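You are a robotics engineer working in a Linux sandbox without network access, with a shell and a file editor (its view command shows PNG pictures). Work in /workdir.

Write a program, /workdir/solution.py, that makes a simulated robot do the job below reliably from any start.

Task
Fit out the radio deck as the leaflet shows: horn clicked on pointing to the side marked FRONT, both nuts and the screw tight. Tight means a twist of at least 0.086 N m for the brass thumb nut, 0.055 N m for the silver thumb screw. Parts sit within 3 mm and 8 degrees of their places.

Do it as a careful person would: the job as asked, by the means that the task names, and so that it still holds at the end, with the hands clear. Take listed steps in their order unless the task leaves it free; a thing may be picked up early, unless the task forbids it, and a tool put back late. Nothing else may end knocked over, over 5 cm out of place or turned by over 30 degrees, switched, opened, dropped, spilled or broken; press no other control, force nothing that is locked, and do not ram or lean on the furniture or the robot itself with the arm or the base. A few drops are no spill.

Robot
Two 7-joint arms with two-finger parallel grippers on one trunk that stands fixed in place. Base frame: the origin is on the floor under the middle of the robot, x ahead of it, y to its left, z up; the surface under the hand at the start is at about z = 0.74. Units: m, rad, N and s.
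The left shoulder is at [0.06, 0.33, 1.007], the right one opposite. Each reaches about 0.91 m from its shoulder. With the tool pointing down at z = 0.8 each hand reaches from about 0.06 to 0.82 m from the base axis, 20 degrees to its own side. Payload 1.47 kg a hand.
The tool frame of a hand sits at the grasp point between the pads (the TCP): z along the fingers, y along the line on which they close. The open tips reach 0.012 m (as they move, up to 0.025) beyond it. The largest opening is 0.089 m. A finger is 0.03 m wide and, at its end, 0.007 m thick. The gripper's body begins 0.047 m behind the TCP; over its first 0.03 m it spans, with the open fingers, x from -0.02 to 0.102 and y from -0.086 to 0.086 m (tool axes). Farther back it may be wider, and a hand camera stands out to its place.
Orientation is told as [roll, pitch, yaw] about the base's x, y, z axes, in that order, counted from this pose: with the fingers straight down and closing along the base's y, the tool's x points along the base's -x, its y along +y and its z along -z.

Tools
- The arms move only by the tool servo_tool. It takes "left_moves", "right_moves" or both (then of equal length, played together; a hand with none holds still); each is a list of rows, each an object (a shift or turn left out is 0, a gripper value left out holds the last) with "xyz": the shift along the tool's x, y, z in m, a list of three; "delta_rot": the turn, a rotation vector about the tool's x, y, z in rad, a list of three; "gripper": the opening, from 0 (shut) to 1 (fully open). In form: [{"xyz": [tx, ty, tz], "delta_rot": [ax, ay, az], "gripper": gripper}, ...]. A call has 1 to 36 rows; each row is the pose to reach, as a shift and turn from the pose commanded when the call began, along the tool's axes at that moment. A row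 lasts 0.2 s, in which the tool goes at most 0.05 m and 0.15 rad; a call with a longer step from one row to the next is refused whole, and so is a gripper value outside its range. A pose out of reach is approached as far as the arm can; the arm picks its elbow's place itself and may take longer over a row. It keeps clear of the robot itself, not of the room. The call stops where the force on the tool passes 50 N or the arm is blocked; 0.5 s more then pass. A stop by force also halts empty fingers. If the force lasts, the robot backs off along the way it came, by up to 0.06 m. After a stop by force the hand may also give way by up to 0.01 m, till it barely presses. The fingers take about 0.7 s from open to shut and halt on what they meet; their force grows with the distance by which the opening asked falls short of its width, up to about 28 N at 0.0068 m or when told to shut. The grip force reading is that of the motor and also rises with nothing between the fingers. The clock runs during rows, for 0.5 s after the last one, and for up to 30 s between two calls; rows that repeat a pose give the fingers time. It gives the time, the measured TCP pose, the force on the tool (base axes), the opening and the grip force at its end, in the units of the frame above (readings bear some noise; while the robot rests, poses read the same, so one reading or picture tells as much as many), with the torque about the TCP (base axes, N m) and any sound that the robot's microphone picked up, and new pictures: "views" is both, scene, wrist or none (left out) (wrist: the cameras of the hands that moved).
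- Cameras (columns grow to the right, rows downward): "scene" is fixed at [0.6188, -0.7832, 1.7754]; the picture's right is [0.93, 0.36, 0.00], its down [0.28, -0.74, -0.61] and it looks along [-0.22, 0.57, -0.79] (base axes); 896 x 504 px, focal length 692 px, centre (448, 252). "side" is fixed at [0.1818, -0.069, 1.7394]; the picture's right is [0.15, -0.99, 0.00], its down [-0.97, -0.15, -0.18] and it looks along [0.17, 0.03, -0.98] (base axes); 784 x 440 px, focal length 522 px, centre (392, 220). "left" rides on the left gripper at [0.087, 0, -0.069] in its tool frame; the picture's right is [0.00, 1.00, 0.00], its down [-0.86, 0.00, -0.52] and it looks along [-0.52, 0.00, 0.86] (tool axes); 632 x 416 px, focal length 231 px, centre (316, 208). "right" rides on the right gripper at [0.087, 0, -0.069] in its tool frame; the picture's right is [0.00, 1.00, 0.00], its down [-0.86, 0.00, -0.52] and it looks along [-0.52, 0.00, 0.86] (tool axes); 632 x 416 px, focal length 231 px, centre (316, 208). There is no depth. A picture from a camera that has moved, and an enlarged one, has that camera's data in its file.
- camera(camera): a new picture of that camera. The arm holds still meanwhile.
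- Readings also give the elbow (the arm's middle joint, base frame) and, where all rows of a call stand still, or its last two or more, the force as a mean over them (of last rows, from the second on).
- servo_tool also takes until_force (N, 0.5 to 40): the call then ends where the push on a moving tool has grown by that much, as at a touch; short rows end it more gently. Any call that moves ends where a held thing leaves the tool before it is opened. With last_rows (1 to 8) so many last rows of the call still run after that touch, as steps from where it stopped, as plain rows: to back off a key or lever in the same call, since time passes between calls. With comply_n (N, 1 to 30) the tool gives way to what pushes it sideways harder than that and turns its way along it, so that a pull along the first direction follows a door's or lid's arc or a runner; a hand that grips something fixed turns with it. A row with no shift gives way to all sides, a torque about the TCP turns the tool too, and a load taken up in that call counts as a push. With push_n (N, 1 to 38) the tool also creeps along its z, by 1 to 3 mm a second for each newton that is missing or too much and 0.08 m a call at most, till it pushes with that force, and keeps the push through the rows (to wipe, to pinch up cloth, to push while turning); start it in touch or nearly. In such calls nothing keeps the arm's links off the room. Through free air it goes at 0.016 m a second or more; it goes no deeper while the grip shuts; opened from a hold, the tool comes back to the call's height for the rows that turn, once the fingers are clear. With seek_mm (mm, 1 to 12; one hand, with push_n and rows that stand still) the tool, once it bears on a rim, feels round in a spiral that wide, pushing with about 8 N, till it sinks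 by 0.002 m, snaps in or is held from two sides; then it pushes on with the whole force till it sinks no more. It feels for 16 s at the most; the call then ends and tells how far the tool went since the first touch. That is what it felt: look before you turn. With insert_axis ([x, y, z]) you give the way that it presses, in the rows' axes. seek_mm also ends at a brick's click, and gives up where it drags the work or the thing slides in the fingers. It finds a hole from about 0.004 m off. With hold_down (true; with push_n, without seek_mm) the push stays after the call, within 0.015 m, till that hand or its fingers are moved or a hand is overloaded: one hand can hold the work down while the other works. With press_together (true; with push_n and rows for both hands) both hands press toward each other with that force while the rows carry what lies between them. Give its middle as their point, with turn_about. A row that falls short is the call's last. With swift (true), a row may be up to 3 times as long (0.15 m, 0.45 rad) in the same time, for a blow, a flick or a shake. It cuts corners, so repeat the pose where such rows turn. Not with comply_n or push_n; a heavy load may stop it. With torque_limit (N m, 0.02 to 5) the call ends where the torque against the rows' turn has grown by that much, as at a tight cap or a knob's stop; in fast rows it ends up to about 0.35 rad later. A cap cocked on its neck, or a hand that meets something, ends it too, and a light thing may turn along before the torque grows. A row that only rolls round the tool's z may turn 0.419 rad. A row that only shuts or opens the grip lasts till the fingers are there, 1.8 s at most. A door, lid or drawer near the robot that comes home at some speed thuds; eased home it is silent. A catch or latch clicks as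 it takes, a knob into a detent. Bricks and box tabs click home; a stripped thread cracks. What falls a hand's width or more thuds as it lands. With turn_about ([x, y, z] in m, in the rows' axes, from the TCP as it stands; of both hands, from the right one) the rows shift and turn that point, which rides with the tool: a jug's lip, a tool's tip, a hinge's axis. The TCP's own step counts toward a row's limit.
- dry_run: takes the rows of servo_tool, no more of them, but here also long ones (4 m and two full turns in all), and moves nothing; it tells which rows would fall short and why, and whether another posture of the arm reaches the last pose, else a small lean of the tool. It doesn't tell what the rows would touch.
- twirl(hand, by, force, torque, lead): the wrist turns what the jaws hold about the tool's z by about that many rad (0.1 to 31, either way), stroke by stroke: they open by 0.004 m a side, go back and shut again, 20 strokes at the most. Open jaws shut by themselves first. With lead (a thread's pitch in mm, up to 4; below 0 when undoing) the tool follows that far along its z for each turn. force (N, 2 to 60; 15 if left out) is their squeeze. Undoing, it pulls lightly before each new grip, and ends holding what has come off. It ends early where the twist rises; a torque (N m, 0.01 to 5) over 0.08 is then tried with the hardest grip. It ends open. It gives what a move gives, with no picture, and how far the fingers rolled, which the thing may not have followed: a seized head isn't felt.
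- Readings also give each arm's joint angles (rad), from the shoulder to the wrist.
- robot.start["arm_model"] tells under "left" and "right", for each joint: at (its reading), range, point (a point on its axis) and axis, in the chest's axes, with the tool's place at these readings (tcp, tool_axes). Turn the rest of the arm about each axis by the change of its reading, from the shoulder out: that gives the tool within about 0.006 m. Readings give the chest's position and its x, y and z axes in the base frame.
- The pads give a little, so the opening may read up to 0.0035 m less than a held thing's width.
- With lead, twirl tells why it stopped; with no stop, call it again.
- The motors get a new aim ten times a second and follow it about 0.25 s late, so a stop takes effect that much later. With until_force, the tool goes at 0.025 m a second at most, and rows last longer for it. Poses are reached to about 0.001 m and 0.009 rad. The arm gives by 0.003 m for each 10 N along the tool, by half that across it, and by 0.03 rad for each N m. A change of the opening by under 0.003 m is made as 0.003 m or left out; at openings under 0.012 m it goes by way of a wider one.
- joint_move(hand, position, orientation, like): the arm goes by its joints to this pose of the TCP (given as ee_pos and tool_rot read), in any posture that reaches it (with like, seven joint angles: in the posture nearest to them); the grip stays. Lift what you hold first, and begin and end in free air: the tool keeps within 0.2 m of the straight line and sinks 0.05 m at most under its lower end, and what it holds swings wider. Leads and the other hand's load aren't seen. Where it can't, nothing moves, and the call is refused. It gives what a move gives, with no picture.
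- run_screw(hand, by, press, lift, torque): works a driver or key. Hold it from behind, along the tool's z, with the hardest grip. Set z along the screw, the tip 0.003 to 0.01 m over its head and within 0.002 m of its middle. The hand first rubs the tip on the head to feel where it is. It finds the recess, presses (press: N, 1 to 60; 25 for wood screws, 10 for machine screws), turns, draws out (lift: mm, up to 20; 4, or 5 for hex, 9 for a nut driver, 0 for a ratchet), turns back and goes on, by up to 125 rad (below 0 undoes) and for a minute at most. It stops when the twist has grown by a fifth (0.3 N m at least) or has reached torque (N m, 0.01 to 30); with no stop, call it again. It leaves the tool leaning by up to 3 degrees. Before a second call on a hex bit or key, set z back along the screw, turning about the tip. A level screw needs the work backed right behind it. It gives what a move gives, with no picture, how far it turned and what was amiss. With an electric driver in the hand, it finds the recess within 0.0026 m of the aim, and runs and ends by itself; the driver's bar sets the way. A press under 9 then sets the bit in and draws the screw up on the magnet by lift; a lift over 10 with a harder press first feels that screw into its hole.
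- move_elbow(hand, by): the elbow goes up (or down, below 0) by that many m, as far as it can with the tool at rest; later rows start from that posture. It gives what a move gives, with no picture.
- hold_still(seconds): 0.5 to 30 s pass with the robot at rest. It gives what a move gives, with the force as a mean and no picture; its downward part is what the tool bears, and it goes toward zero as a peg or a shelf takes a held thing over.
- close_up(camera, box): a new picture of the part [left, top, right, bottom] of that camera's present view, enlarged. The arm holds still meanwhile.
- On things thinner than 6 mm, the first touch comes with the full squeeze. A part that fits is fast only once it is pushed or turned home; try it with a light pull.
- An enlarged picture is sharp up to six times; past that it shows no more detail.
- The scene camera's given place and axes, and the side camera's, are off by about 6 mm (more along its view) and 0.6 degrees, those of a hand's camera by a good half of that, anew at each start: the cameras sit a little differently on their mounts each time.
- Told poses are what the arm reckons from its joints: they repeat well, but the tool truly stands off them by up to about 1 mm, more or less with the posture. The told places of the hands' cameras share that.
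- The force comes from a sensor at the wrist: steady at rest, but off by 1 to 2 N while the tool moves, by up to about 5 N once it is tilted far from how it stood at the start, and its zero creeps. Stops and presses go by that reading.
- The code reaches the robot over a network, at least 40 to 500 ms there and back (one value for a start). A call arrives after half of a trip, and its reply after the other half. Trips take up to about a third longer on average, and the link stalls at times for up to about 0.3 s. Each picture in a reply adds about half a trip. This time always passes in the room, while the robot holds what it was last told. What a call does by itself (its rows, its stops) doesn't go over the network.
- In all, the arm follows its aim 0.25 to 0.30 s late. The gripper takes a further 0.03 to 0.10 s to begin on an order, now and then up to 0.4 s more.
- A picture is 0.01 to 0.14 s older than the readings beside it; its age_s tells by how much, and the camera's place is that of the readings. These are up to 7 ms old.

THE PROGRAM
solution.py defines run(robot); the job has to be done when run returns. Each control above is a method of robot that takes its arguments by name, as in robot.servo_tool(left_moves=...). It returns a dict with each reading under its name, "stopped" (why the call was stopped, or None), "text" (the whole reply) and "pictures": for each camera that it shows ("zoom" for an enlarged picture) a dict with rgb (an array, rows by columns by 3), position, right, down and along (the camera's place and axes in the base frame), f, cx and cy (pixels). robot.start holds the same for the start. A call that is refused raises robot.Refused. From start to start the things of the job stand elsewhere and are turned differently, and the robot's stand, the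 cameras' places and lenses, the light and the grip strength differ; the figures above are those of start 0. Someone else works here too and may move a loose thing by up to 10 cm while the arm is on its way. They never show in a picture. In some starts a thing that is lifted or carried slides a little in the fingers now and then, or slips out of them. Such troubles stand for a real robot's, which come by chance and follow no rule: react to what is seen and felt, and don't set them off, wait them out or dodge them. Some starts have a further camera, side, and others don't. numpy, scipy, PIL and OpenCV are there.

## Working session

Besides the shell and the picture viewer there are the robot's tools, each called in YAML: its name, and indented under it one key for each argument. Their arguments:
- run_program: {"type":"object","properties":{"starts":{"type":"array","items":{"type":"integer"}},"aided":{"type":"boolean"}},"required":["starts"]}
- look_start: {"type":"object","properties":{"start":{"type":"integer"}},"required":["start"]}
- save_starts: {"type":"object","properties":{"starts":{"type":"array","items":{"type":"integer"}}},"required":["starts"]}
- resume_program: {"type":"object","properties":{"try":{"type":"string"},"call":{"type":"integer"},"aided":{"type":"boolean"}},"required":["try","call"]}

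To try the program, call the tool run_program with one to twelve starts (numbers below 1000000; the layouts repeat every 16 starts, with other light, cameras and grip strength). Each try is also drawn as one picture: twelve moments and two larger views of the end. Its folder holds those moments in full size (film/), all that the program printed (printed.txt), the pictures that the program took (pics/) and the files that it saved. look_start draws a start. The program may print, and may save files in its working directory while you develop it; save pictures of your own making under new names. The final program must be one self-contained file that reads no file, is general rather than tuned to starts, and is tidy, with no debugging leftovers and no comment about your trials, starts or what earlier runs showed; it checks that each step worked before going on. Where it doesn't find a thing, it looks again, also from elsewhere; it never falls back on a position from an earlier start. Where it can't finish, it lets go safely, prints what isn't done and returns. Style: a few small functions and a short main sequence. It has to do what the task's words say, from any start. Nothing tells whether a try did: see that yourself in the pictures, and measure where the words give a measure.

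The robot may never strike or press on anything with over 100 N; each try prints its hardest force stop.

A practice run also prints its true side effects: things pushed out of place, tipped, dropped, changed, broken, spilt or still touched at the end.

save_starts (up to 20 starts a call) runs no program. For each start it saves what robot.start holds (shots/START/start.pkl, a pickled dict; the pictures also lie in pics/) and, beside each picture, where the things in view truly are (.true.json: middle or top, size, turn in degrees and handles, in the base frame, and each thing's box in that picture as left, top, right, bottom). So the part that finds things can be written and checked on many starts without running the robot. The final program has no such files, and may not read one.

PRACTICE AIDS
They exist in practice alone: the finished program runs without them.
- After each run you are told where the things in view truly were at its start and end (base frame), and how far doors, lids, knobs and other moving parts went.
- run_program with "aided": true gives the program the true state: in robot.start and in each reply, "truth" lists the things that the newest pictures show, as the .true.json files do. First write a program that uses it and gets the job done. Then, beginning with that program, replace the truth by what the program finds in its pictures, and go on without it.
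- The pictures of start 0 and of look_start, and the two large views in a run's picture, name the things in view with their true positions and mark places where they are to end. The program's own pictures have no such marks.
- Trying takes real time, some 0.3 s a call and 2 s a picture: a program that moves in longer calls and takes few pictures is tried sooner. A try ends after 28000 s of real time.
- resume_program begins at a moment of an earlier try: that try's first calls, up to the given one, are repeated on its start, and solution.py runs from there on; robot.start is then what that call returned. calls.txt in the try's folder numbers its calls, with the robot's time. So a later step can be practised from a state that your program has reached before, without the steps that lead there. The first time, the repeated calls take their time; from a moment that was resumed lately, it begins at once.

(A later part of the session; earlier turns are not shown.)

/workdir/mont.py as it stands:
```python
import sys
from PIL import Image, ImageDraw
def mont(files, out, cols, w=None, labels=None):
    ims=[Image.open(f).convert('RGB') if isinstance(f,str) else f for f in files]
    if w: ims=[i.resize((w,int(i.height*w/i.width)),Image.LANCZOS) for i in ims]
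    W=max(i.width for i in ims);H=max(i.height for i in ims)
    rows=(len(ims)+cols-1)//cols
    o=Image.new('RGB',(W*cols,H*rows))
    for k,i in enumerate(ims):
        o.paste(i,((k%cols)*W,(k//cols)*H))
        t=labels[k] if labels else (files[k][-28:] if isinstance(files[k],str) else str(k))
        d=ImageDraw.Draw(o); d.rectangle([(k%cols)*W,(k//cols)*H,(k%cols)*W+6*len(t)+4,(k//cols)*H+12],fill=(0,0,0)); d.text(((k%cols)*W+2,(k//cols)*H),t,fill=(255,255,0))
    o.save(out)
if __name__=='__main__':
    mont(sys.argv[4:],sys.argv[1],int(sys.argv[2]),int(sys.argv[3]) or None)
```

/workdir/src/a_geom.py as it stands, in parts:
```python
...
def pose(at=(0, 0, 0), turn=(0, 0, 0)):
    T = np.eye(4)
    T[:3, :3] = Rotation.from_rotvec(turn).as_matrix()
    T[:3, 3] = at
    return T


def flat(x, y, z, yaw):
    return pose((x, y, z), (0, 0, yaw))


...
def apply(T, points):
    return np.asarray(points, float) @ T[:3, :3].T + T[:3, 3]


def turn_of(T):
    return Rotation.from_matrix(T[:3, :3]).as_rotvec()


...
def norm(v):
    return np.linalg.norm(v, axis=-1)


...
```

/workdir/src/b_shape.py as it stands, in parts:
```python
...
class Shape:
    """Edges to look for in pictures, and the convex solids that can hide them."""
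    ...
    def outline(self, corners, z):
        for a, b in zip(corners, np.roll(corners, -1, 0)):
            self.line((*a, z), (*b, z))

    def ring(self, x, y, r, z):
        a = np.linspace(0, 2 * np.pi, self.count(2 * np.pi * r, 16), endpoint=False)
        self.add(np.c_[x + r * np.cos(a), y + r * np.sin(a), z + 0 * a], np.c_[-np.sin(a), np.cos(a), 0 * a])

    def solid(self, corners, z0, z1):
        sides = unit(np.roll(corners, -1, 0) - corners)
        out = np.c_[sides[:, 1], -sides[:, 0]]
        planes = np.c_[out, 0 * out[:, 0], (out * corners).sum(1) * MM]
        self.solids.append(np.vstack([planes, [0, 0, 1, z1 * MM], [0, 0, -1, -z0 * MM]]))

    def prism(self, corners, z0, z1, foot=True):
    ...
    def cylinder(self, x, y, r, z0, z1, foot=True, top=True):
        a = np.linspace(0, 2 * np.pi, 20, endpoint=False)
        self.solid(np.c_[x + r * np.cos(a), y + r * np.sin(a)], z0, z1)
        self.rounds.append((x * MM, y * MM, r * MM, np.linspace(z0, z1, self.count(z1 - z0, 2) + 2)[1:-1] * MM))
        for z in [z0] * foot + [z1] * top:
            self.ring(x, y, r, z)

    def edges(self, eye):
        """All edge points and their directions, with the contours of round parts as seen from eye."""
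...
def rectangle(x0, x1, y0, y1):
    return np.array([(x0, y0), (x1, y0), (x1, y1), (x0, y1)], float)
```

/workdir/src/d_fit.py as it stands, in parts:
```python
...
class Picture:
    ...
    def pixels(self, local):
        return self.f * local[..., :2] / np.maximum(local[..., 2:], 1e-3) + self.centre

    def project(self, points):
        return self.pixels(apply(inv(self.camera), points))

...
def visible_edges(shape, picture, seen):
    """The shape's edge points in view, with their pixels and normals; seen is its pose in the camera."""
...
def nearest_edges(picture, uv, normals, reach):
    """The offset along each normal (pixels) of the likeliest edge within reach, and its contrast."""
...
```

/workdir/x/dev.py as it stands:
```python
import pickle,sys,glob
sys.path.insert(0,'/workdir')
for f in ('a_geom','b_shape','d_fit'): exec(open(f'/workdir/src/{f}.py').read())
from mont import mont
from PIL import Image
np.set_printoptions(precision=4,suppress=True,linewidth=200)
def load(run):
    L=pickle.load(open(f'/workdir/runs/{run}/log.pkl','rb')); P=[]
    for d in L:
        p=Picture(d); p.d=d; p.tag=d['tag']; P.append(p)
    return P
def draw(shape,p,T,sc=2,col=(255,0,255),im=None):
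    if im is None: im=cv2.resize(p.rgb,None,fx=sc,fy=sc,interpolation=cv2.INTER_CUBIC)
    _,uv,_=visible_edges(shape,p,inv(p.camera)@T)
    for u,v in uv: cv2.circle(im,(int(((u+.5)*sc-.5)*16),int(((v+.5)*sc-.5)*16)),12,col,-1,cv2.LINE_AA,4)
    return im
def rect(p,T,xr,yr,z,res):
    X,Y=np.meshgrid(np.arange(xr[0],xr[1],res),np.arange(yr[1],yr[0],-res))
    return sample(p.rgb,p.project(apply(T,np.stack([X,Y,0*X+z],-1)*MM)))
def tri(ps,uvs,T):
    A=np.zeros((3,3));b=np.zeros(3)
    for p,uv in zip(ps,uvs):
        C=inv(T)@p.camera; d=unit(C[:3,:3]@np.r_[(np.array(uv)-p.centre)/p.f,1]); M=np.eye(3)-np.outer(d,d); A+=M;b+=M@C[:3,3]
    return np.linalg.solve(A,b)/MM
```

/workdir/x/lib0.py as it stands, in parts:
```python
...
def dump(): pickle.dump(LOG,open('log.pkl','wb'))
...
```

View /workdir/v/a.png

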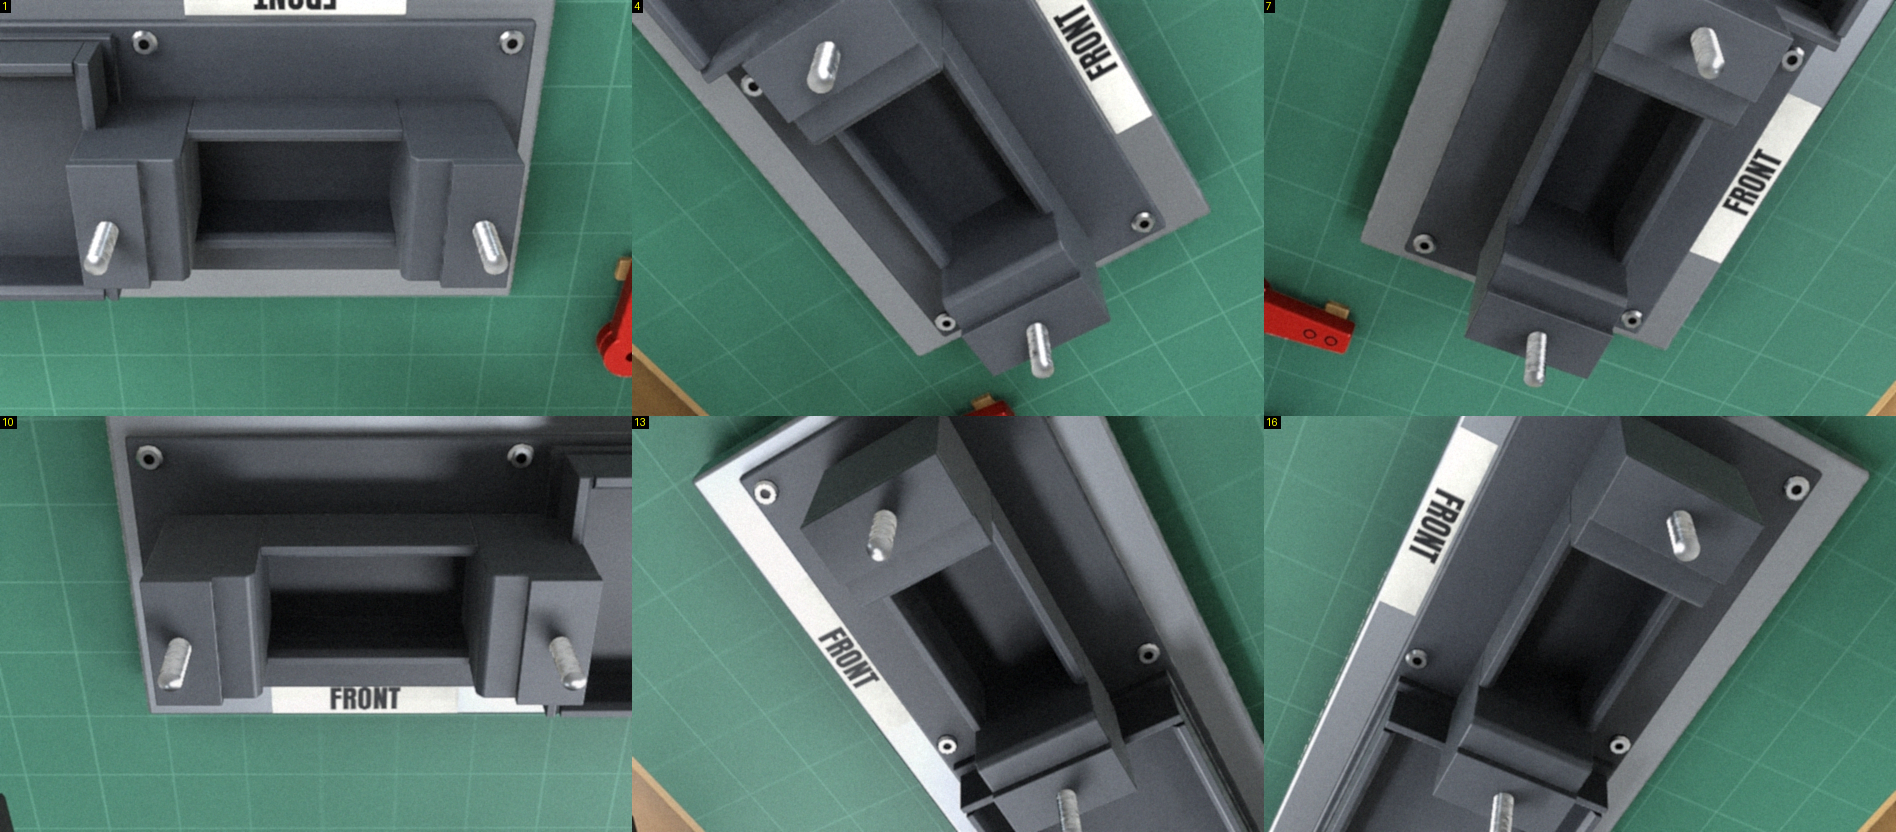

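```bash
cd /workdir; cat > x/c1.py <<'E'
exec(open('/workdir/x/dev.py').read())
from scipy.optimize import least_squares
P=load('004_start7')
D=flat(0.41,-0.1,0.75,-np.pi/2)
obs={'A':{1:(512,43),4:(512,222),7:(368,320),13:(133,77)},'B':{1:(144,43),7:(528,59),13:(315,330),16:(152,243)},
'C':{4:(314,323),7:(160,245),10:(149,43),16:(533,73)},'D':{4:(120,86),10:(521,41),13:(517,238),16:(356,330)},
'S1':{1:(493,264),4:(411,367),7:(271,376),10:(171,264),13:(247,133),16:(424,133)},'S2':{1:(96,265),4:(189,83),7:(447,68),10:(576,264)},
'Tfo':{1:(524,164),4:(477,321),7:(325,377),10:(146,288),13:(171,111)},'Tbo':{1:(515,288),4:(363,375),7:(203,337),10:(141,164),13:(305,36),16:(498,110)},
'Pfo':{4:(577,211),7:(402,349),10:(150,296),13:(64,66)},'Pbo':{1:(510,293),4:(288,355),7:(98,240),16:(605,58)},
'plate_fo':{1:(535,19),4:(534,227),13:(108,62)},'plate_bo':{7:(141,249),10:(126,21),16:(558,62)},
'lab_fo':{1:(407,14),4:(486,134),7:(427,253),16:(228,29)},'lab_fo2':{4:(520,115),7:(456,263),10:(272,296),16:(197,11)},'lab_i':{1:(184,15),7:(527,94),16:(149,198)},
'T2f_in':{1:(136,164),7:(488,101),10:(520,288)},'step2f':{1:(191,163),7:(473,124),10:(476,279)},
'wall_f_o':{1:(407,131),4:(421,216),7:(350,255)},'wall_b_o':{4:(311,263),7:(244,223),10:(261,131)},
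}
def setc(x):
    for p in P: p.camera=p.told@pose(x[:3],x[3:])
def res(x):
    setc(x); r=[]
    for k,o in obs.items():
        if k[0] not in 'ABCDTP' or k[1:2]=='2': continue
        X=apply(D,tri([P[i] for i in o],o.values(),D)*MM)
        for i,uv in o.items(): r+=list(P[i].project(X)-uv)
    a=tri([P[i] for i in obs['Pfo']],obs['Pfo'].values(),D); b=tri([P[i] for i in obs['Pbo']],obs['Pbo'].values(),D)
    return np.r_[r,x[:3]/0.003,x[3:]/0.006,(norm(a-b)-79.6)*3]
s=least_squares(res,np.zeros(6),x_scale=1e-3);print(s.x,np.abs(s.fun).mean());setc(s.x)
for k,o in obs.items():
    X=tri([P[i] for i in o],o.values(),D); print(k,X.round(2),[np.round(norm(P[i].project(apply(D,X*MM))-uv),1) for i,uv in o.items()].__repr__().replace('np.float64',''))
np.save('x/cal7.npy',s.x)
mont([Image.fromarray(P[i].rgb) for i in (2,5,8,11,14,17)],'v/a.png',3,labels=[str(i) for i in (2,5,8,11,14,17)])
E
python3 x/c1.py
```

```text
[-0.0032 -0.0004 -0.0002  0.0049  0.0002  0.001 ] 1.0419191689065748
A [-91.54 -26.11  11.65] [(0.8), (0.8), (1.1), (0.6)]
B [-17.5  -26.16  11.7 ] [(0.6), (0.5), (0.4), (0.4)]
C [-91.6   26.69  12.01] [(1.0), (0.1), (1.2), (0.5)]
D [-17.61  26.9   11.91] [(1.7), (1.9), (0.6), (0.6)]
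S1 [-83.22   0.36  51.43] [(2.6), (0.9), (0.2), (1.4), (1.5), (1.7)]
S2 [-12.62   0.37  52.1 ] [(1.6), (1.1), (1.6), (0.9)]
Tfo [-89.82 -13.16  39.63] [(4.0), (2.0), (3.8), (9.9), (3.5)]
Tbo [-89.62  13.81  39.9 ] [(6.9), (1.3), (2.0), (1.8), (2.5), (3.3)]
Pfo [-99.89 -39.46   7.15] [(0.4), (1.7), (1.3), (2.5)]
Pbo [-100.32   40.13    6.57] [(1.1), (0.3), (0.6), (1.2)]
plate_fo [-96.35 -29.78   9.28] [(2.7), (2.2), (1.0)]
plate_bo [-95.82  30.41  10.48] [(1.2), (1.7), (0.9)]
lab_fo [-70.07 -31.29   8.68] [(1.3), (1.7), (0.6), (2.7)]
lab_fo2 [-70.32 -39.03   7.88] [(1.0), (0.4), (1.0), (1.1)]
lab_i [-25.59 -31.11   8.22] [(1.9), (1.8), (1.9)]
T2f_in [-19.04 -13.28  39.87] [(1.7), (3.0), (1.5)]
step2f [-27.03 -13.2   37.01] [(9.5), (9.6), (0.8)]
wall_f_o [-70.69 -11.46  22.08] [(3.3), (7.1), (4.5)]
wall_b_o [-69.12  13.38  24.76] [(3.2), (3.4), (0.9)]
```

View /workdir/v/a.png

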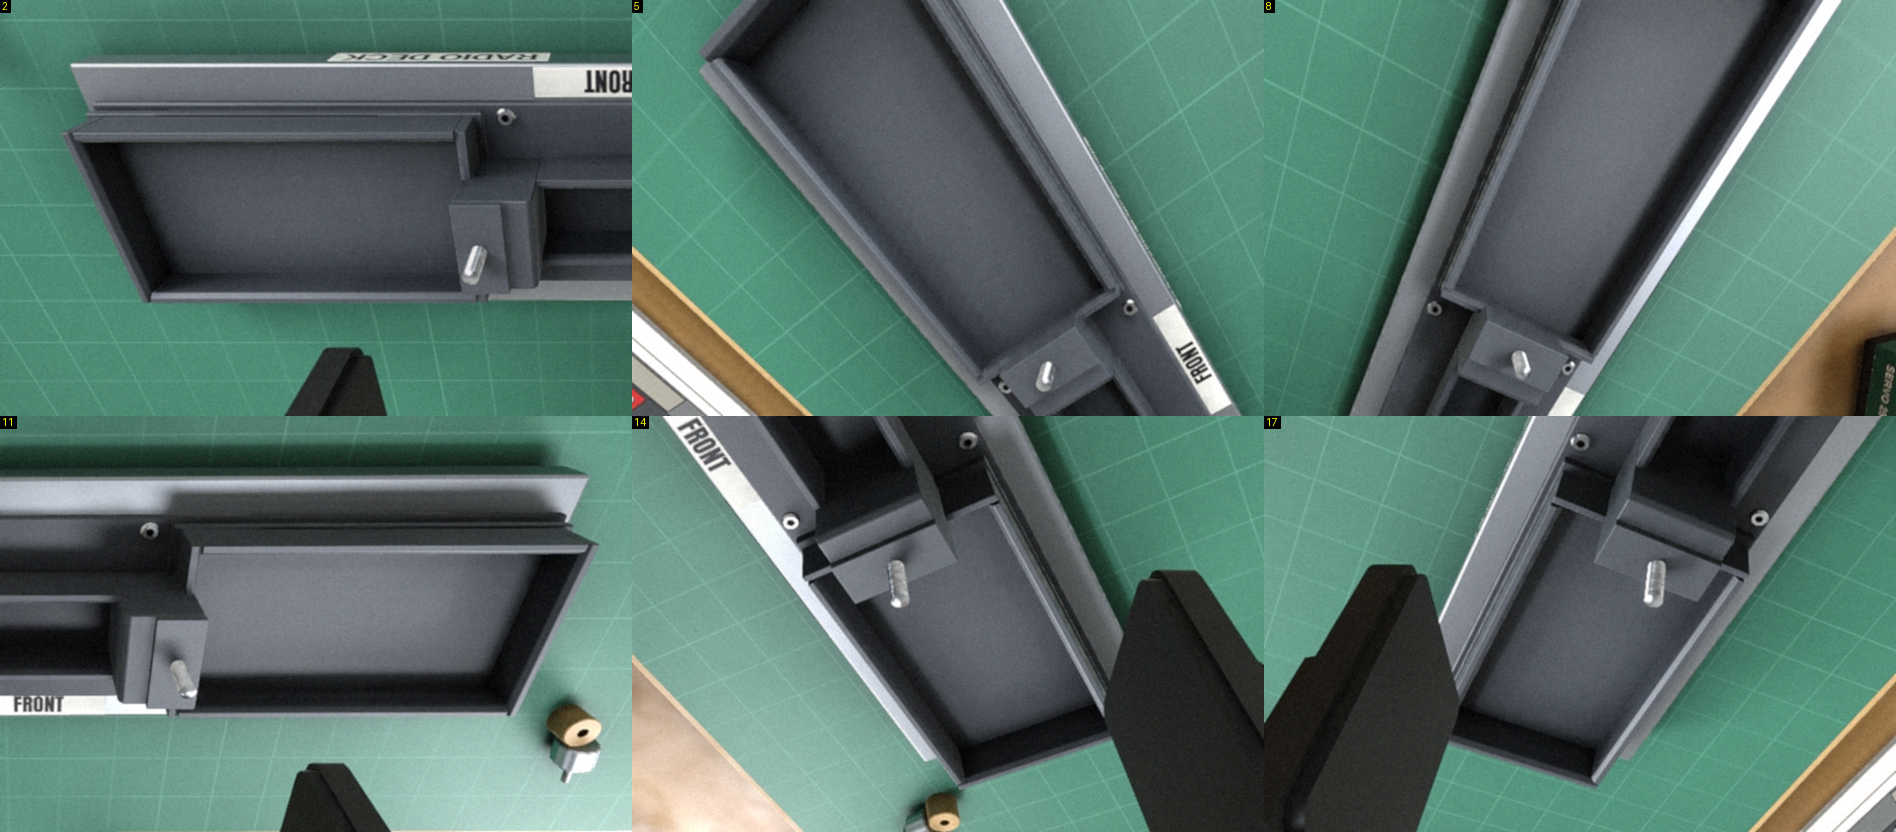

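```bash
cd /workdir; cat >> x/dev.py <<'E'
def pfit(fn,par,P,T0,reaches,free=(2,2,2,.02,.02,.05),fixed=(),mount=None,view=(0.1,0.0003),psig=3.,ptw=None):
    """parametric fit: dims + object pose + (optional) mount + small per-view slack. units mm / rad"""
    keys=[k for k in par if k not in fixed]; nk=len(keys)
    sp=np.r_[[psig]*nk,np.array(free)+1e-9,([3]*3+[.01]*3) if mount is not None else [1e-9]*6,([view[0]]*3+[view[1]]*3)*len(P)]
    x=np.zeros(len(sp)); base=[p.camera.copy() for p in P]
    pp=lambda v: pose(v[:3]*MM,v[3:])
    def shp(x): return fn(**{**par,**{k:par[k]+x[i] for i,k in enumerate(keys)}})
    def cam(x,k): return base[k]@pp(x[nk+6:nk+12])@pp(x[nk+12+6*k:nk+18+6*k])
    def seen(x,k): return inv(cam(x,k))@T0@pp(x[nk:nk+6])
    for reach in reaches:
        S=shp(x); eps=1e-5; I=np.eye(len(x)); SN=[shp(x+eps*I[i]) for i in range(nk)]
        Js=[];ms=[];ws=[]
        for k,p in enumerate(P):
            p.camera=cam(x,k); sn=seen(x,k); eye=inv(sn)[:3,3]
            pts,uv,nr=visible_edges(S,p,sn)
            if len(pts)<5: continue
            allp=S.edges(eye)[0]
            from scipy.spatial import cKDTree
            ix=cKDTree(allp).query(pts)[1]
            sc=p.f*MM/np.median(apply(sn,pts)[:,2])
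            off,con=nearest_edges(p,uv,nr,max(1.5,reach*sc))
            J=np.zeros((len(pts),len(x)))
            for i in range(nk):
                q=SN[i].edges(eye)[0]
                if len(q)!=len(allp): continue
                J[:,i]=((p.pixels(apply(sn,q[ix]))-uv)*nr).sum(1)/eps/sc
            for i in list(range(nk,nk+12))+list(range(nk+12+6*k,nk+18+6*k)):
                J[:,i]=((p.pixels(apply(seen(x+eps*I[i],k),pts))-uv)*nr).sum(1)/eps/sc
            Js.append(J);ms.append(off/sc);ws.append(con**2/(con**2+9)*min(1,sc/4)**2)
        J,m,w0=np.vstack(Js),np.concatenate(ms),np.concatenate(ws); dx=0*x
        for _ in range(6):
            w=w0/(1+((m-J@dx)/(0.3*reach))**2)/max(.6,reach)**2
            H=(J.T*w)@J+np.diag(sp**-2); dx=np.linalg.solve(H,(J.T*w)@m-x/sp**2)
        x=x+dx
    sd=np.sqrt(np.diag(np.linalg.inv(H)))
    for k,p in enumerate(P): p.camera=cam(x,k)
    out={**par,**{k:round(float(par[k]+x[i]),2) for i,k in enumerate(keys)}}
    print('med',np.median(abs(m-J@dx)).round(3),{k:(out[k],round(float(sd[i]),2)) for i,k in enumerate(keys)}); print('pose',x[nk:nk+6],'mount',x[nk+6:nk+12]); print('views',x[nk+12:].reshape(-1,6).std(0))
    return out,T0@pp(x[nk:nk+6]),pp(x[nk+6:nk+12])
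E
cat > x/c2.py <<'E'
exec(open('/workdir/x/dev.py').read())
P=load('004_start7'); x=np.load('x/cal7.npy')
for p in P: p.camera=p.told@pose(x[:3],x[3:])
D=flat(0.41,-0.1,0.75,-np.pi/2)
def deck(h,px0,px1,py,ph,w,ti,tm,to,ty,sh,th,wi,wh,st,sr,stop,sx0,sx1,sy,sz,hr,l0,l1,ly0,ly1,t0,t1,tyo,tw,tz,g,gx,gy,L,W):
    s=Shape(1.0137)
    s.box(-L,L,-W,W,0,h,foot=False)
    s.box(px0,px1,-py,py,h,ph,foot=False)
    for d in (-1,1):
        a,b=sorted((w+d*ti,w+d*tm)); s.box(a,b,-ty,ty,ph,sh,foot=False)
        a,b=sorted((w+d*tm,w+d*to)); s.box(a,b,-ty,ty,ph,th,foot=False)
        a,b=sorted((d*wi,d*ty)); s.box(w-ti,w+ti,a,b,ph,wh,foot=False)
        s.cylinder(w+d*st,0,sr,th,stop,foot=False)
        for xx in (sx0,sx1): s.ring(xx,d*sy,hr,sz)
        a,b=sorted((d*tyo,d*(tyo-tw))); s.box(t0,t1,a,b,ph,tz,foot=False)
    s.box(t0,t0+tw,-tyo,tyo,ph,tz,foot=False); s.box(t1-tw,t1,-tyo,tyo,ph,tz,foot=False)
    s.outline(rectangle(l0,l1,ly0,ly1),h+.1)
    return s
par=dict(h=8,px0=-96,px1=94,py=30,ph=10.5,w=-48,ti=21,tm=28.5,to=42,ty=13.5,sh=37.5,th=40,wi=10.7,wh=24,st=35,sr=2,stop=53,sx0=-91.6,sx1=-17.5,sy=26.4,sz=12,hr=1.2,l0=-70,l1=-26,ly0=-39,ly1=-31,t0=-9,t1=95,tyo=27,tw=2.5,tz=24,g=20,gx=0,gy=0,L=100,W=40)
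V=[p for p in P[:18] if p.tag!='full']
par,D,M=pfit(deck,par,V,D,[2,2,1.5,1.5,1,1,.7,.5,.5,.4,.4],free=(1,1,0,0.002,0.002,.01),mount=1,fixed=('g','gx','gy'))
pickle.dump((par,D,pose(x[:3],x[3:])@M),open('x/deck7.pkl','wb'))
S=deck(**par)
mont([Image.fromarray(draw(S,P[i],D,1.5)) for i in (1,13,2,14)],'v/a.png',2)
E
time python3 x/c2.py
```

```text
med 0.106 {'h': (7.1, 1.05), 'px0': (-96.27, 0.84), 'px1': (93.9, 0.97), 'py': (29.92, 0.26), 'ph': (10.28, 1.04), 'w': (-48.21, 0.43), 'ti': (21.12, 0.19), 'tm': (28.38, 0.25), 'to': (41.14, 0.36), 'ty': (13.56, 0.12), 'sh': (37.91, 1.0), 'th': (40.09, 1.0), 'wi': (11.86, 0.11), 'wh': (25.91, 1.01), 'st': (35.11, 0.31), 'sr': (2.08, 0.03), 'stop': (51.89, 1.01), 'sx0': (-91.46, 0.8), 'sx1': (-18.11, 0.19), 'sy': (26.13, 0.23), 'sz': (12.44, 1.04), 'hr': (0.93, 0.04), 'l0': (-70.9, 0.64), 'l1': (-25.94, 0.28), 'ly0': (-39.8, 0.35), 'ly1': (-30.63, 0.27), 't0': (-9.29, 0.13), 't1': (93.81, 0.83), 'tyo': (26.72, 0.23), 'tw': (2.45, 0.04), 'tz': (24.49, 1.01), 'L': (100.34, 0.87), 'W': (39.97, 0.35)}
pose [0.2756 0.3815 0.     0.0017 0.0008 0.0004] mount [ 0.5485  0.0892  1.257  -0.     -0.0019 -0.0003]
views [0.0724 0.0565 0.0356 0.0001 0.0001 0.0001]
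real	0m6.708s
user	0m8.412s
sys	0m0.326s
```

View /workdir/v/a.png

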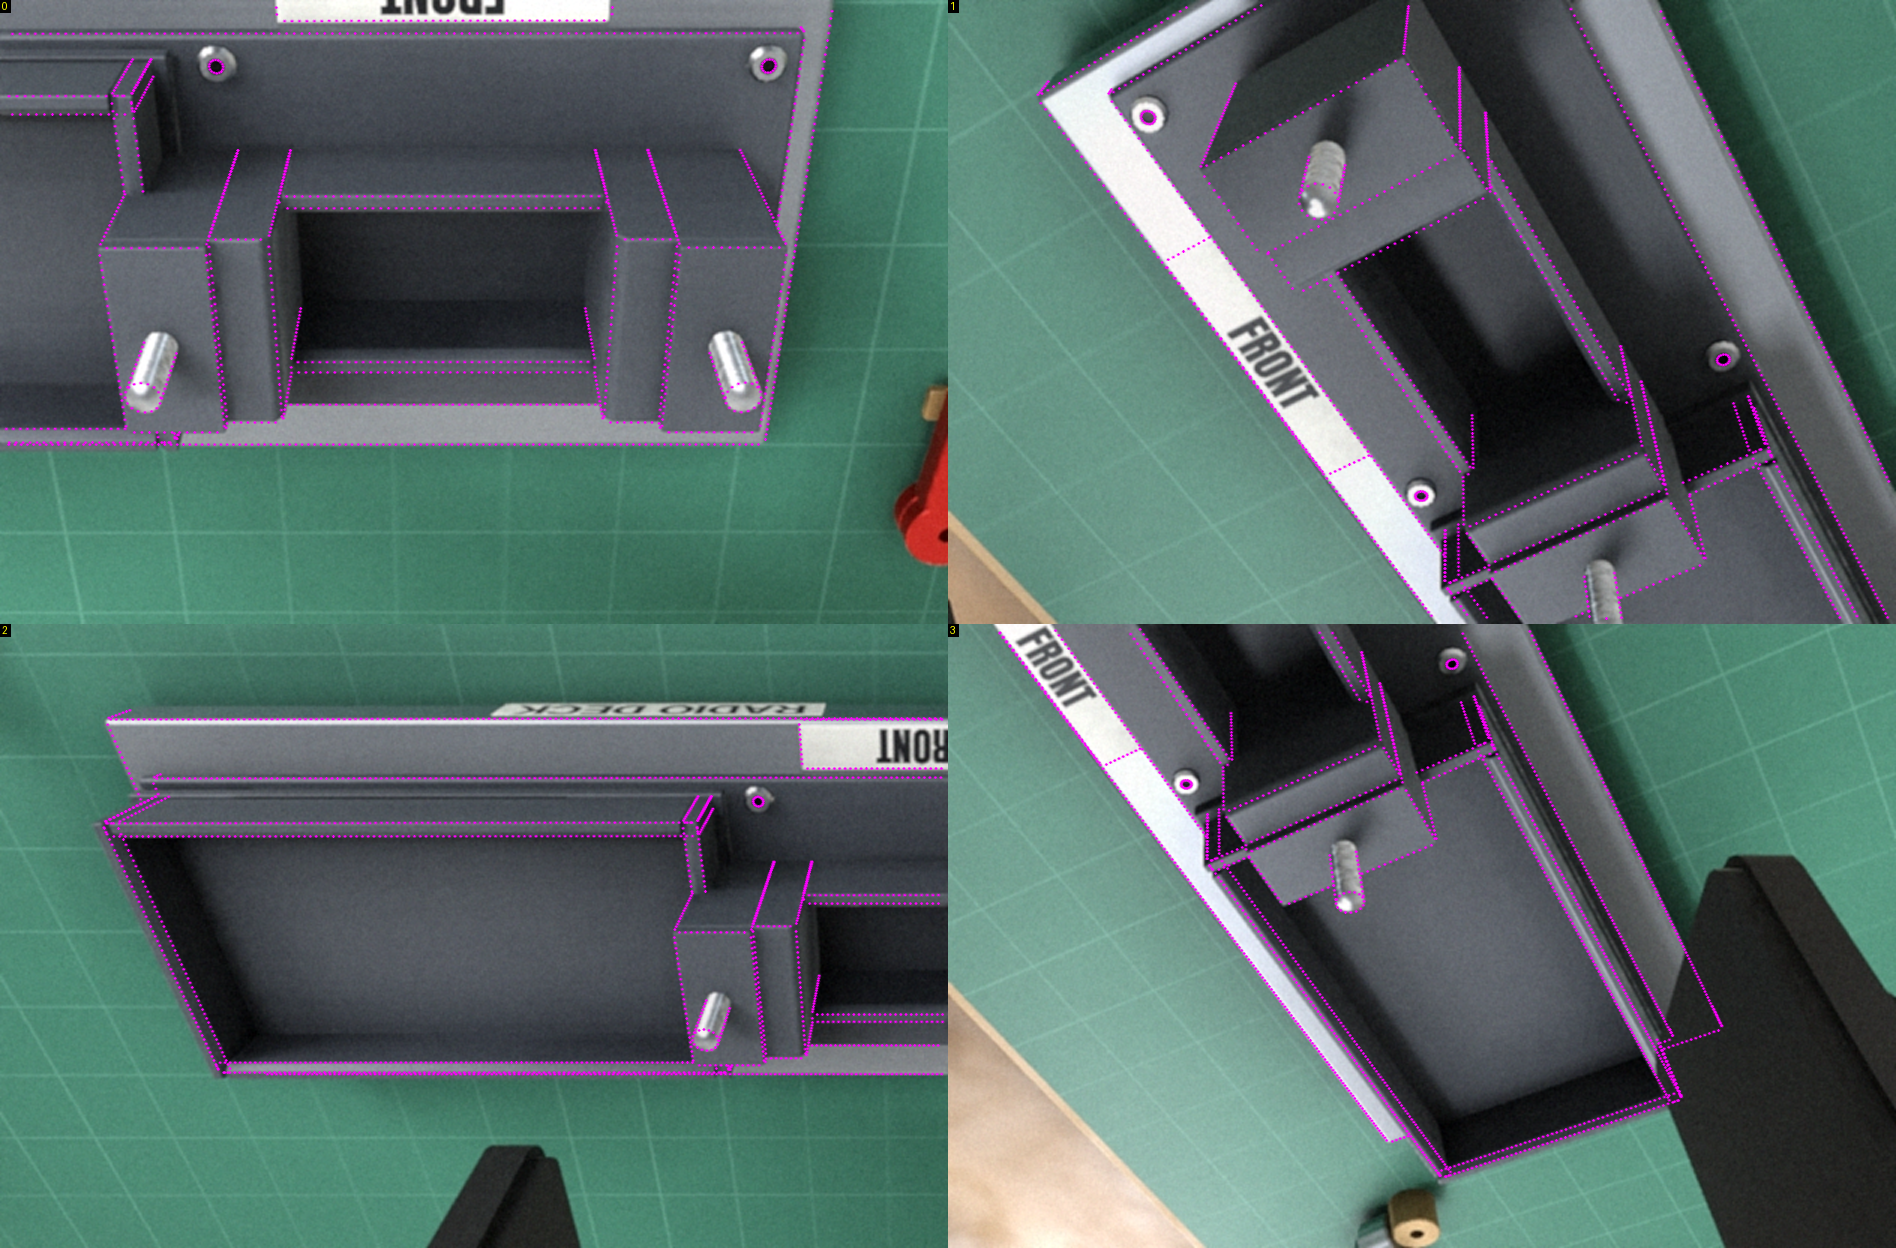

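```bash
cd /workdir; cat > x/c2.py <<'E'
exec(open('/workdir/x/dev.py').read())
P=load('004_start7'); par,D,M=pickle.load(open('x/deck7.pkl','rb'))
for p in P: p.camera=p.told@M
def deck(h,px0,px1,py,ph,w,ti,tm,to,ty,sh,th,wi,wh,st,sr,stop,sx0,sx1,sy,sz,hr,l0,l1,ly0,ly1,t0,t1,tyo,tw,tz,g,gx,gy,L,W,z0,tw1):
    s=Shape(1.0137)
    s.box(-L,L,-W,W,z0,h,foot=True)
    s.box(px0,px1,-py,py,h,ph,foot=False)
    for d in (-1,1):
        a,b=sorted((w+d*ti,w+d*tm)); s.box(a,b,-ty,ty,ph,sh,foot=False)
        a,b=sorted((w+d*tm,w+d*to)); s.box(a,b,-ty,ty,ph,th,foot=False)
        a,b=sorted((d*wi,d*ty)); s.box(w-ti,w+ti,a,b,ph,wh,foot=False)
        s.cylinder(w+d*st,0,sr,th,stop,foot=False,top=False)
        for xx in (sx0,sx1): s.ring(xx,d*sy,hr,sz)
        a,b=sorted((d*tyo,d*(tyo-tw))); s.box(t0,t1,a,b,ph,tz,foot=False)
    s.box(t0,t0+tw,-tyo,tyo,ph,tz,foot=False); s.box(t1-tw1,t1,-tyo,tyo,ph,tz,foot=False)
    s.outline(rectangle(l0,l1,ly0,ly1),h+.1)
    return s
par.update(z0=-3,L=100,W=40,t1=95.5,tw1=2.5)
V=[p for p in P[:18] if p.tag!='full']
par,D,M2=pfit(deck,par,V,D,[1.5,1,1,.7,.5,.5,.4,.4],free=(1,1,0,0.002,0.002,.01),mount=1,fixed=('g','gx','gy','L','W','h'))
M=M@M2
# board height from the grid: which plane makes the views agree
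for z in np.arange(-5,2,.5):
    ims=[cv2.cvtColor(rect(P[i],D,(-135,-105),(-40,40),z,.2),cv2.COLOR_RGB2GRAY).astype(np.float32) for i in (0,3,6,9,12,15)]
    ims=[i-cv2.GaussianBlur(i,(0,0),6) for i in ims]; ims=[np.clip(i,-6,6) for i in ims]
    print(z,round(float(np.mean(ims,0).var()),3),end='; ')
pickle.dump((par,D,M),open('x/deck7b.pkl','wb')); print(M[:3,3],turn_of(M))
E
time python3 x/c2.py
```

```text
med 0.105 {'px0': (-95.89, 0.09), 'px1': (93.62, 0.17), 'py': (29.93, 0.03), 'ph': (10.34, 0.08), 'w': (-47.82, 0.06), 'ti': (21.08, 0.04), 'tm': (28.39, 0.04), 'to': (41.15, 0.04), 'ty': (13.56, 0.02), 'sh': (37.98, 0.1), 'th': (40.17, 0.08), 'wi': (11.86, 0.04), 'wh': (25.95, 0.08), 'st': (35.1, 0.06), 'sr': (2.09, 0.04), 'stop': (51.89, 3.0), 'sx0': (-91.11, 0.11), 'sx1': (-17.71, 0.1), 'sy': (26.14, 0.06), 'sz': (12.47, 0.13), 'hr': (0.93, 0.04), 'l0': (-70.56, 0.16), 'l1': (-25.53, 0.15), 'ly0': (-39.86, 0.05), 'ly1': (-30.66, 0.06), 't0': (-8.86, 0.08), 't1': (96.06, 0.14), 'tyo': (26.7, 0.03), 'tw': (2.41, 0.03), 'tz': (24.55, 0.07), 'z0': (-1.88, 0.22), 'tw1': (1.75, 0.1)}
pose [-0.3807  0.0335 -0.      0.0006  0.0001  0.0005] mount [ 0.0036  0.1302 -0.1531  0.0006 -0.     -0.0004]
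views [0.0756 0.0582 0.04   0.0001 0.0001 0.0001]
-5.0 1.131; -4.5 1.193; -4.0 1.204; -3.5 1.171; -3.0 1.111; -2.5 1.046; -2.0 0.997; -1.5 0.955; -1.0 0.919; -0.5 0.89; 0.0 0.872; 0.5 0.859; 1.0 0.859; 1.5 0.869; [-0.0026 -0.0002  0.0009] [ 0.0054 -0.0018  0.0003]
real	0m4.277s
user	0m5.702s
sys	0m0.336s
```

```bash
cd /workdir; cat > x/c3.py <<'E'
exec(open('/workdir/x/dev.py').read())
P=load('004_start7'); par,D,M=pickle.load(open('x/deck7b.pkl','rb'))
M=pose(-4*MM*np.array([0,-.517,.856]))@M; np.save('x/M7.npy',M); print(M[:3,3],turn_of(M))
for p in P: p.camera=p.told@M
def servo(L,W,H,FL,f0,f1,sx,br,bh,sr,sh,hr,gx,gy,gr,gi,b0,b1,FW):
    s=Shape(.5137)
    s.box(-L,L,-W,W,0,H,foot=True)
    for d in (-1,1):
        a,b=sorted((d*L,d*FL)); s.box(a,b,-FW,FW,f0,f1)
        for e in (-1,1): s.ring(d*gx,e*gy,gr,f1+.15); s.ring(d*gx,e*gy,gi,f1+.15)
    s.cylinder(sx,0,br,H,bh,foot=False); s.cylinder(sx,0,sr,bh,sh,foot=False); s.ring(sx,0,hr,sh)
    s.outline(rectangle(-L,L,-W,W),b0); s.outline(rectangle(-L,L,-W,W),b1)
    return s
V=[p for p in P if p.tag=='servo']
T=flat(.251,-.126,.74,np.radians(131))
print('spline',tri(V,[(328,333),(271,300),(275,245),(338,211),(402,243),(415,275)],T))
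print('grom',tri([V[0],V[1]],[(332,73),(472,139)],T),tri([V[3],V[4],V[5]],[(303,68),(462,116),(503,187)],T))
pp=dict(L=20.2,W=10,H=38,FL=27.5,f0=27.5,f1=30,sx=-10,br=6.5,bh=40,sr=3,sh=44,hr=1.3,gx=24.3,gy=5,gr=2.3,gi=1.1,b0=6,b1=25,FW=9.5)
sp=tri(V,[(328,333),(271,300),(275,245),(338,211),(402,243),(415,275)],T)
if sp[0]>0: T=T@flat(0,0,0,np.pi)
pp,T,_=pfit(servo,pp,V,T,[2,2,1.5,1,1,.7,.5,.4,.3,.3],free=(2,2,2,.002,.002,.03),fixed=('sh',))
ims=[Image.fromarray(draw(servo(**pp),V[i],T,1)) for i in (1,3,4)]
def clamp(L,W,H,wl,ww,hx,hr):
    s=Shape(.7137)
    for d in (-1,1):
        s.solid(rectangle(*sorted((d*wl,d*L)),-W,W),0,H); s.solid(rectangle(-L,L,*sorted((d*ww,d*W))),0,H); s.ring(d*hx,0,hr,H)
    for z in (0,H): s.outline(rectangle(-L,L,-W,W),z); s.outline(rectangle(-wl,wl,-ww,ww),z)
    return s
V=[p for p in P if p.tag=='clamp']
pp,T,_=pfit(clamp,dict(L=42,W=15,H=5,wl=21,ww=10.7,hx=35,hr=2.7),V,flat(.455,.116,.758,-np.pi/2),[2,2,1.5,1,1,.7,.5,.4,.3,.3],free=(2,2,2,.002,.002,.03))
ims+=[Image.fromarray(draw(clamp(**pp),V[i],T,1)) for i in (2,)]
def horn(R,H,a0,a1,w0,w1,L,hr,r1,r2,rr,z0):
    s=Shape(.4137)
    s.cylinder(0,0,R,z0,H); s.ring(0,0,hr,H); s.prism([(-w1,-L),(w1,-L),(w0,-3),(-w0,-3)],a0,a1)
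    s.ring(0,-r1,rr,a1); s.ring(0,-r2,rr,a1)
    return s
V=[p for p in P if p.tag=='horn']
pp,T,_=pfit(horn,dict(R=7,H=8,a0=3,a1=8,w0=5,w1=3,L=29,hr=1.6,r1=20,r2=25,rr=1.6,z0=0),V,flat(.461+.011,.035,.75,-np.pi/2),[2,2,1.5,1,1,.7,.5,.4,.3,.3],free=(2,2,2,.002,.002,.03),fixed=('H',))
ims+=[Image.fromarray(draw(horn(**pp),V[i],T,1)) for i in (0,2)]
def nut(R,H,hr,z0):
    s=Shape(.4137); s.cylinder(0,0,R,z0,H); s.ring(0,0,hr,H); return s
V=[p for p in P if p.tag=='nut']
pp,T,_=pfit(nut,dict(R=7.3,H=9,hr=2.1,z0=0),V,flat(.365,.115,.75,0),[2,2,1.5,1,1,.7,.5,.4,.3,.3],free=(2,2,2,.002,.002,0),fixed=('H',))
ims+=[Image.fromarray(draw(nut(**pp),V[i],T,1)) for i in (1,)]
V=[p for p in P if p.tag=='holder']
pp,T,_=pfit(nut,dict(R=5.5,H=9,hr=1.8,z0=0),V,flat(.36,-.24,.75,0),[2,2,1.5,1,1,.7,.5,.4,.3,.3],free=(2,2,2,.002,.002,0),fixed=('H',))
ims+=[Image.fromarray(draw(nut(**pp),V[i],T,1)) for i in (0,2)]
mont(ims,'v/a.png',3)
E
time python3 x/c3.py
```

```text
[-0.0026  0.0019 -0.0025] [ 0.0054 -0.0018  0.0003]
spline [-10.6408  -0.1842  44.4868]
grom [23.6472  4.6429 29.4484] [-24.7354  -4.9859  28.9114]
med 0.057 {'L': (20.07, 0.03), 'W': (9.81, 0.02), 'H': (37.01, 0.1), 'FL': (27.34, 0.04), 'f0': (25.85, 0.16), 'f1': (27.96, 0.1), 'sx': (-10.03, 0.05), 'br': (6.88, 0.04), 'bh': (38.93, 0.12), 'sr': (2.33, 0.06), 'hr': (1.31, 0.09), 'gx': (24.07, 0.04), 'gy': (5.01, 0.04), 'gr': (2.22, 0.04), 'gi': (2.22, 0.04), 'b0': (6.19, 0.13), 'b1': (24.31, 0.12), 'FW': (9.29, 0.05)}
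pose [-0.6287 -0.1724  0.881   0.0007 -0.0007 -0.0066] mount [-0. -0. -0.  0. -0.  0.]
views [0.0841 0.0392 0.0157 0.0001 0.0001 0.    ]
med 0.058 {'L': (42.18, 0.05), 'W': (15.02, 0.02), 'H': (4.64, 0.08), 'wl': (20.9, 0.04), 'ww': (10.57, 0.03), 'hx': (35.17, 0.08), 'hr': (2.58, 0.05)}
pose [-0.1905  0.4585  0.239  -0.0003 -0.0001  0.0022] mount [-0.  0.  0. -0. -0.  0.]
views [0.0674 0.0412 0.0208 0.0001 0.0001 0.    ]
med 0.054 {'R': (7.05, 0.03), 'a0': (2.94, 0.16), 'a1': (7.82, 0.12), 'w0': (5.28, 0.06), 'w1': (3.49, 0.05), 'L': (28.82, 0.09), 'hr': (1.62, 0.09), 'r1': (19.04, 0.13), 'r2': (24.57, 0.13), 'rr': (1.42, 0.06), 'z0': (0.72, 0.19)}
pose [ 0.2034  0.7004 -0.533  -0.      0.      0.0037] mount [ 0.  0.  0. -0.  0.  0.]
views [0.0286 0.0542 0.0133 0.0001 0.     0.    ]
med 0.107 {'R': (7.02, 0.03), 'hr': (2.17, 0.06), 'z0': (-0.18, 0.18)}
pose [-0.0221  0.1113  0.0017  0.     -0.0001  0.    ] mount [ 0. -0. -0.  0.  0.  0.]
views [0.0124 0.0187 0.0051 0.     0.     0.    ]
med 0.037 {'R': (6.04, 0.03), 'hr': (1.88, 0.1), 'z0': (0.61, 0.18)}
pose [ 0.2284 -0.144   0.1199 -0.0001 -0.      0.    ] mount [-0. -0.  0. -0. -0. -0.]
views [0.0279 0.034  0.0045 0.     0.     0.    ]
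real	0m4.262s
user	0m6.107s
sys	0m0.295s
```

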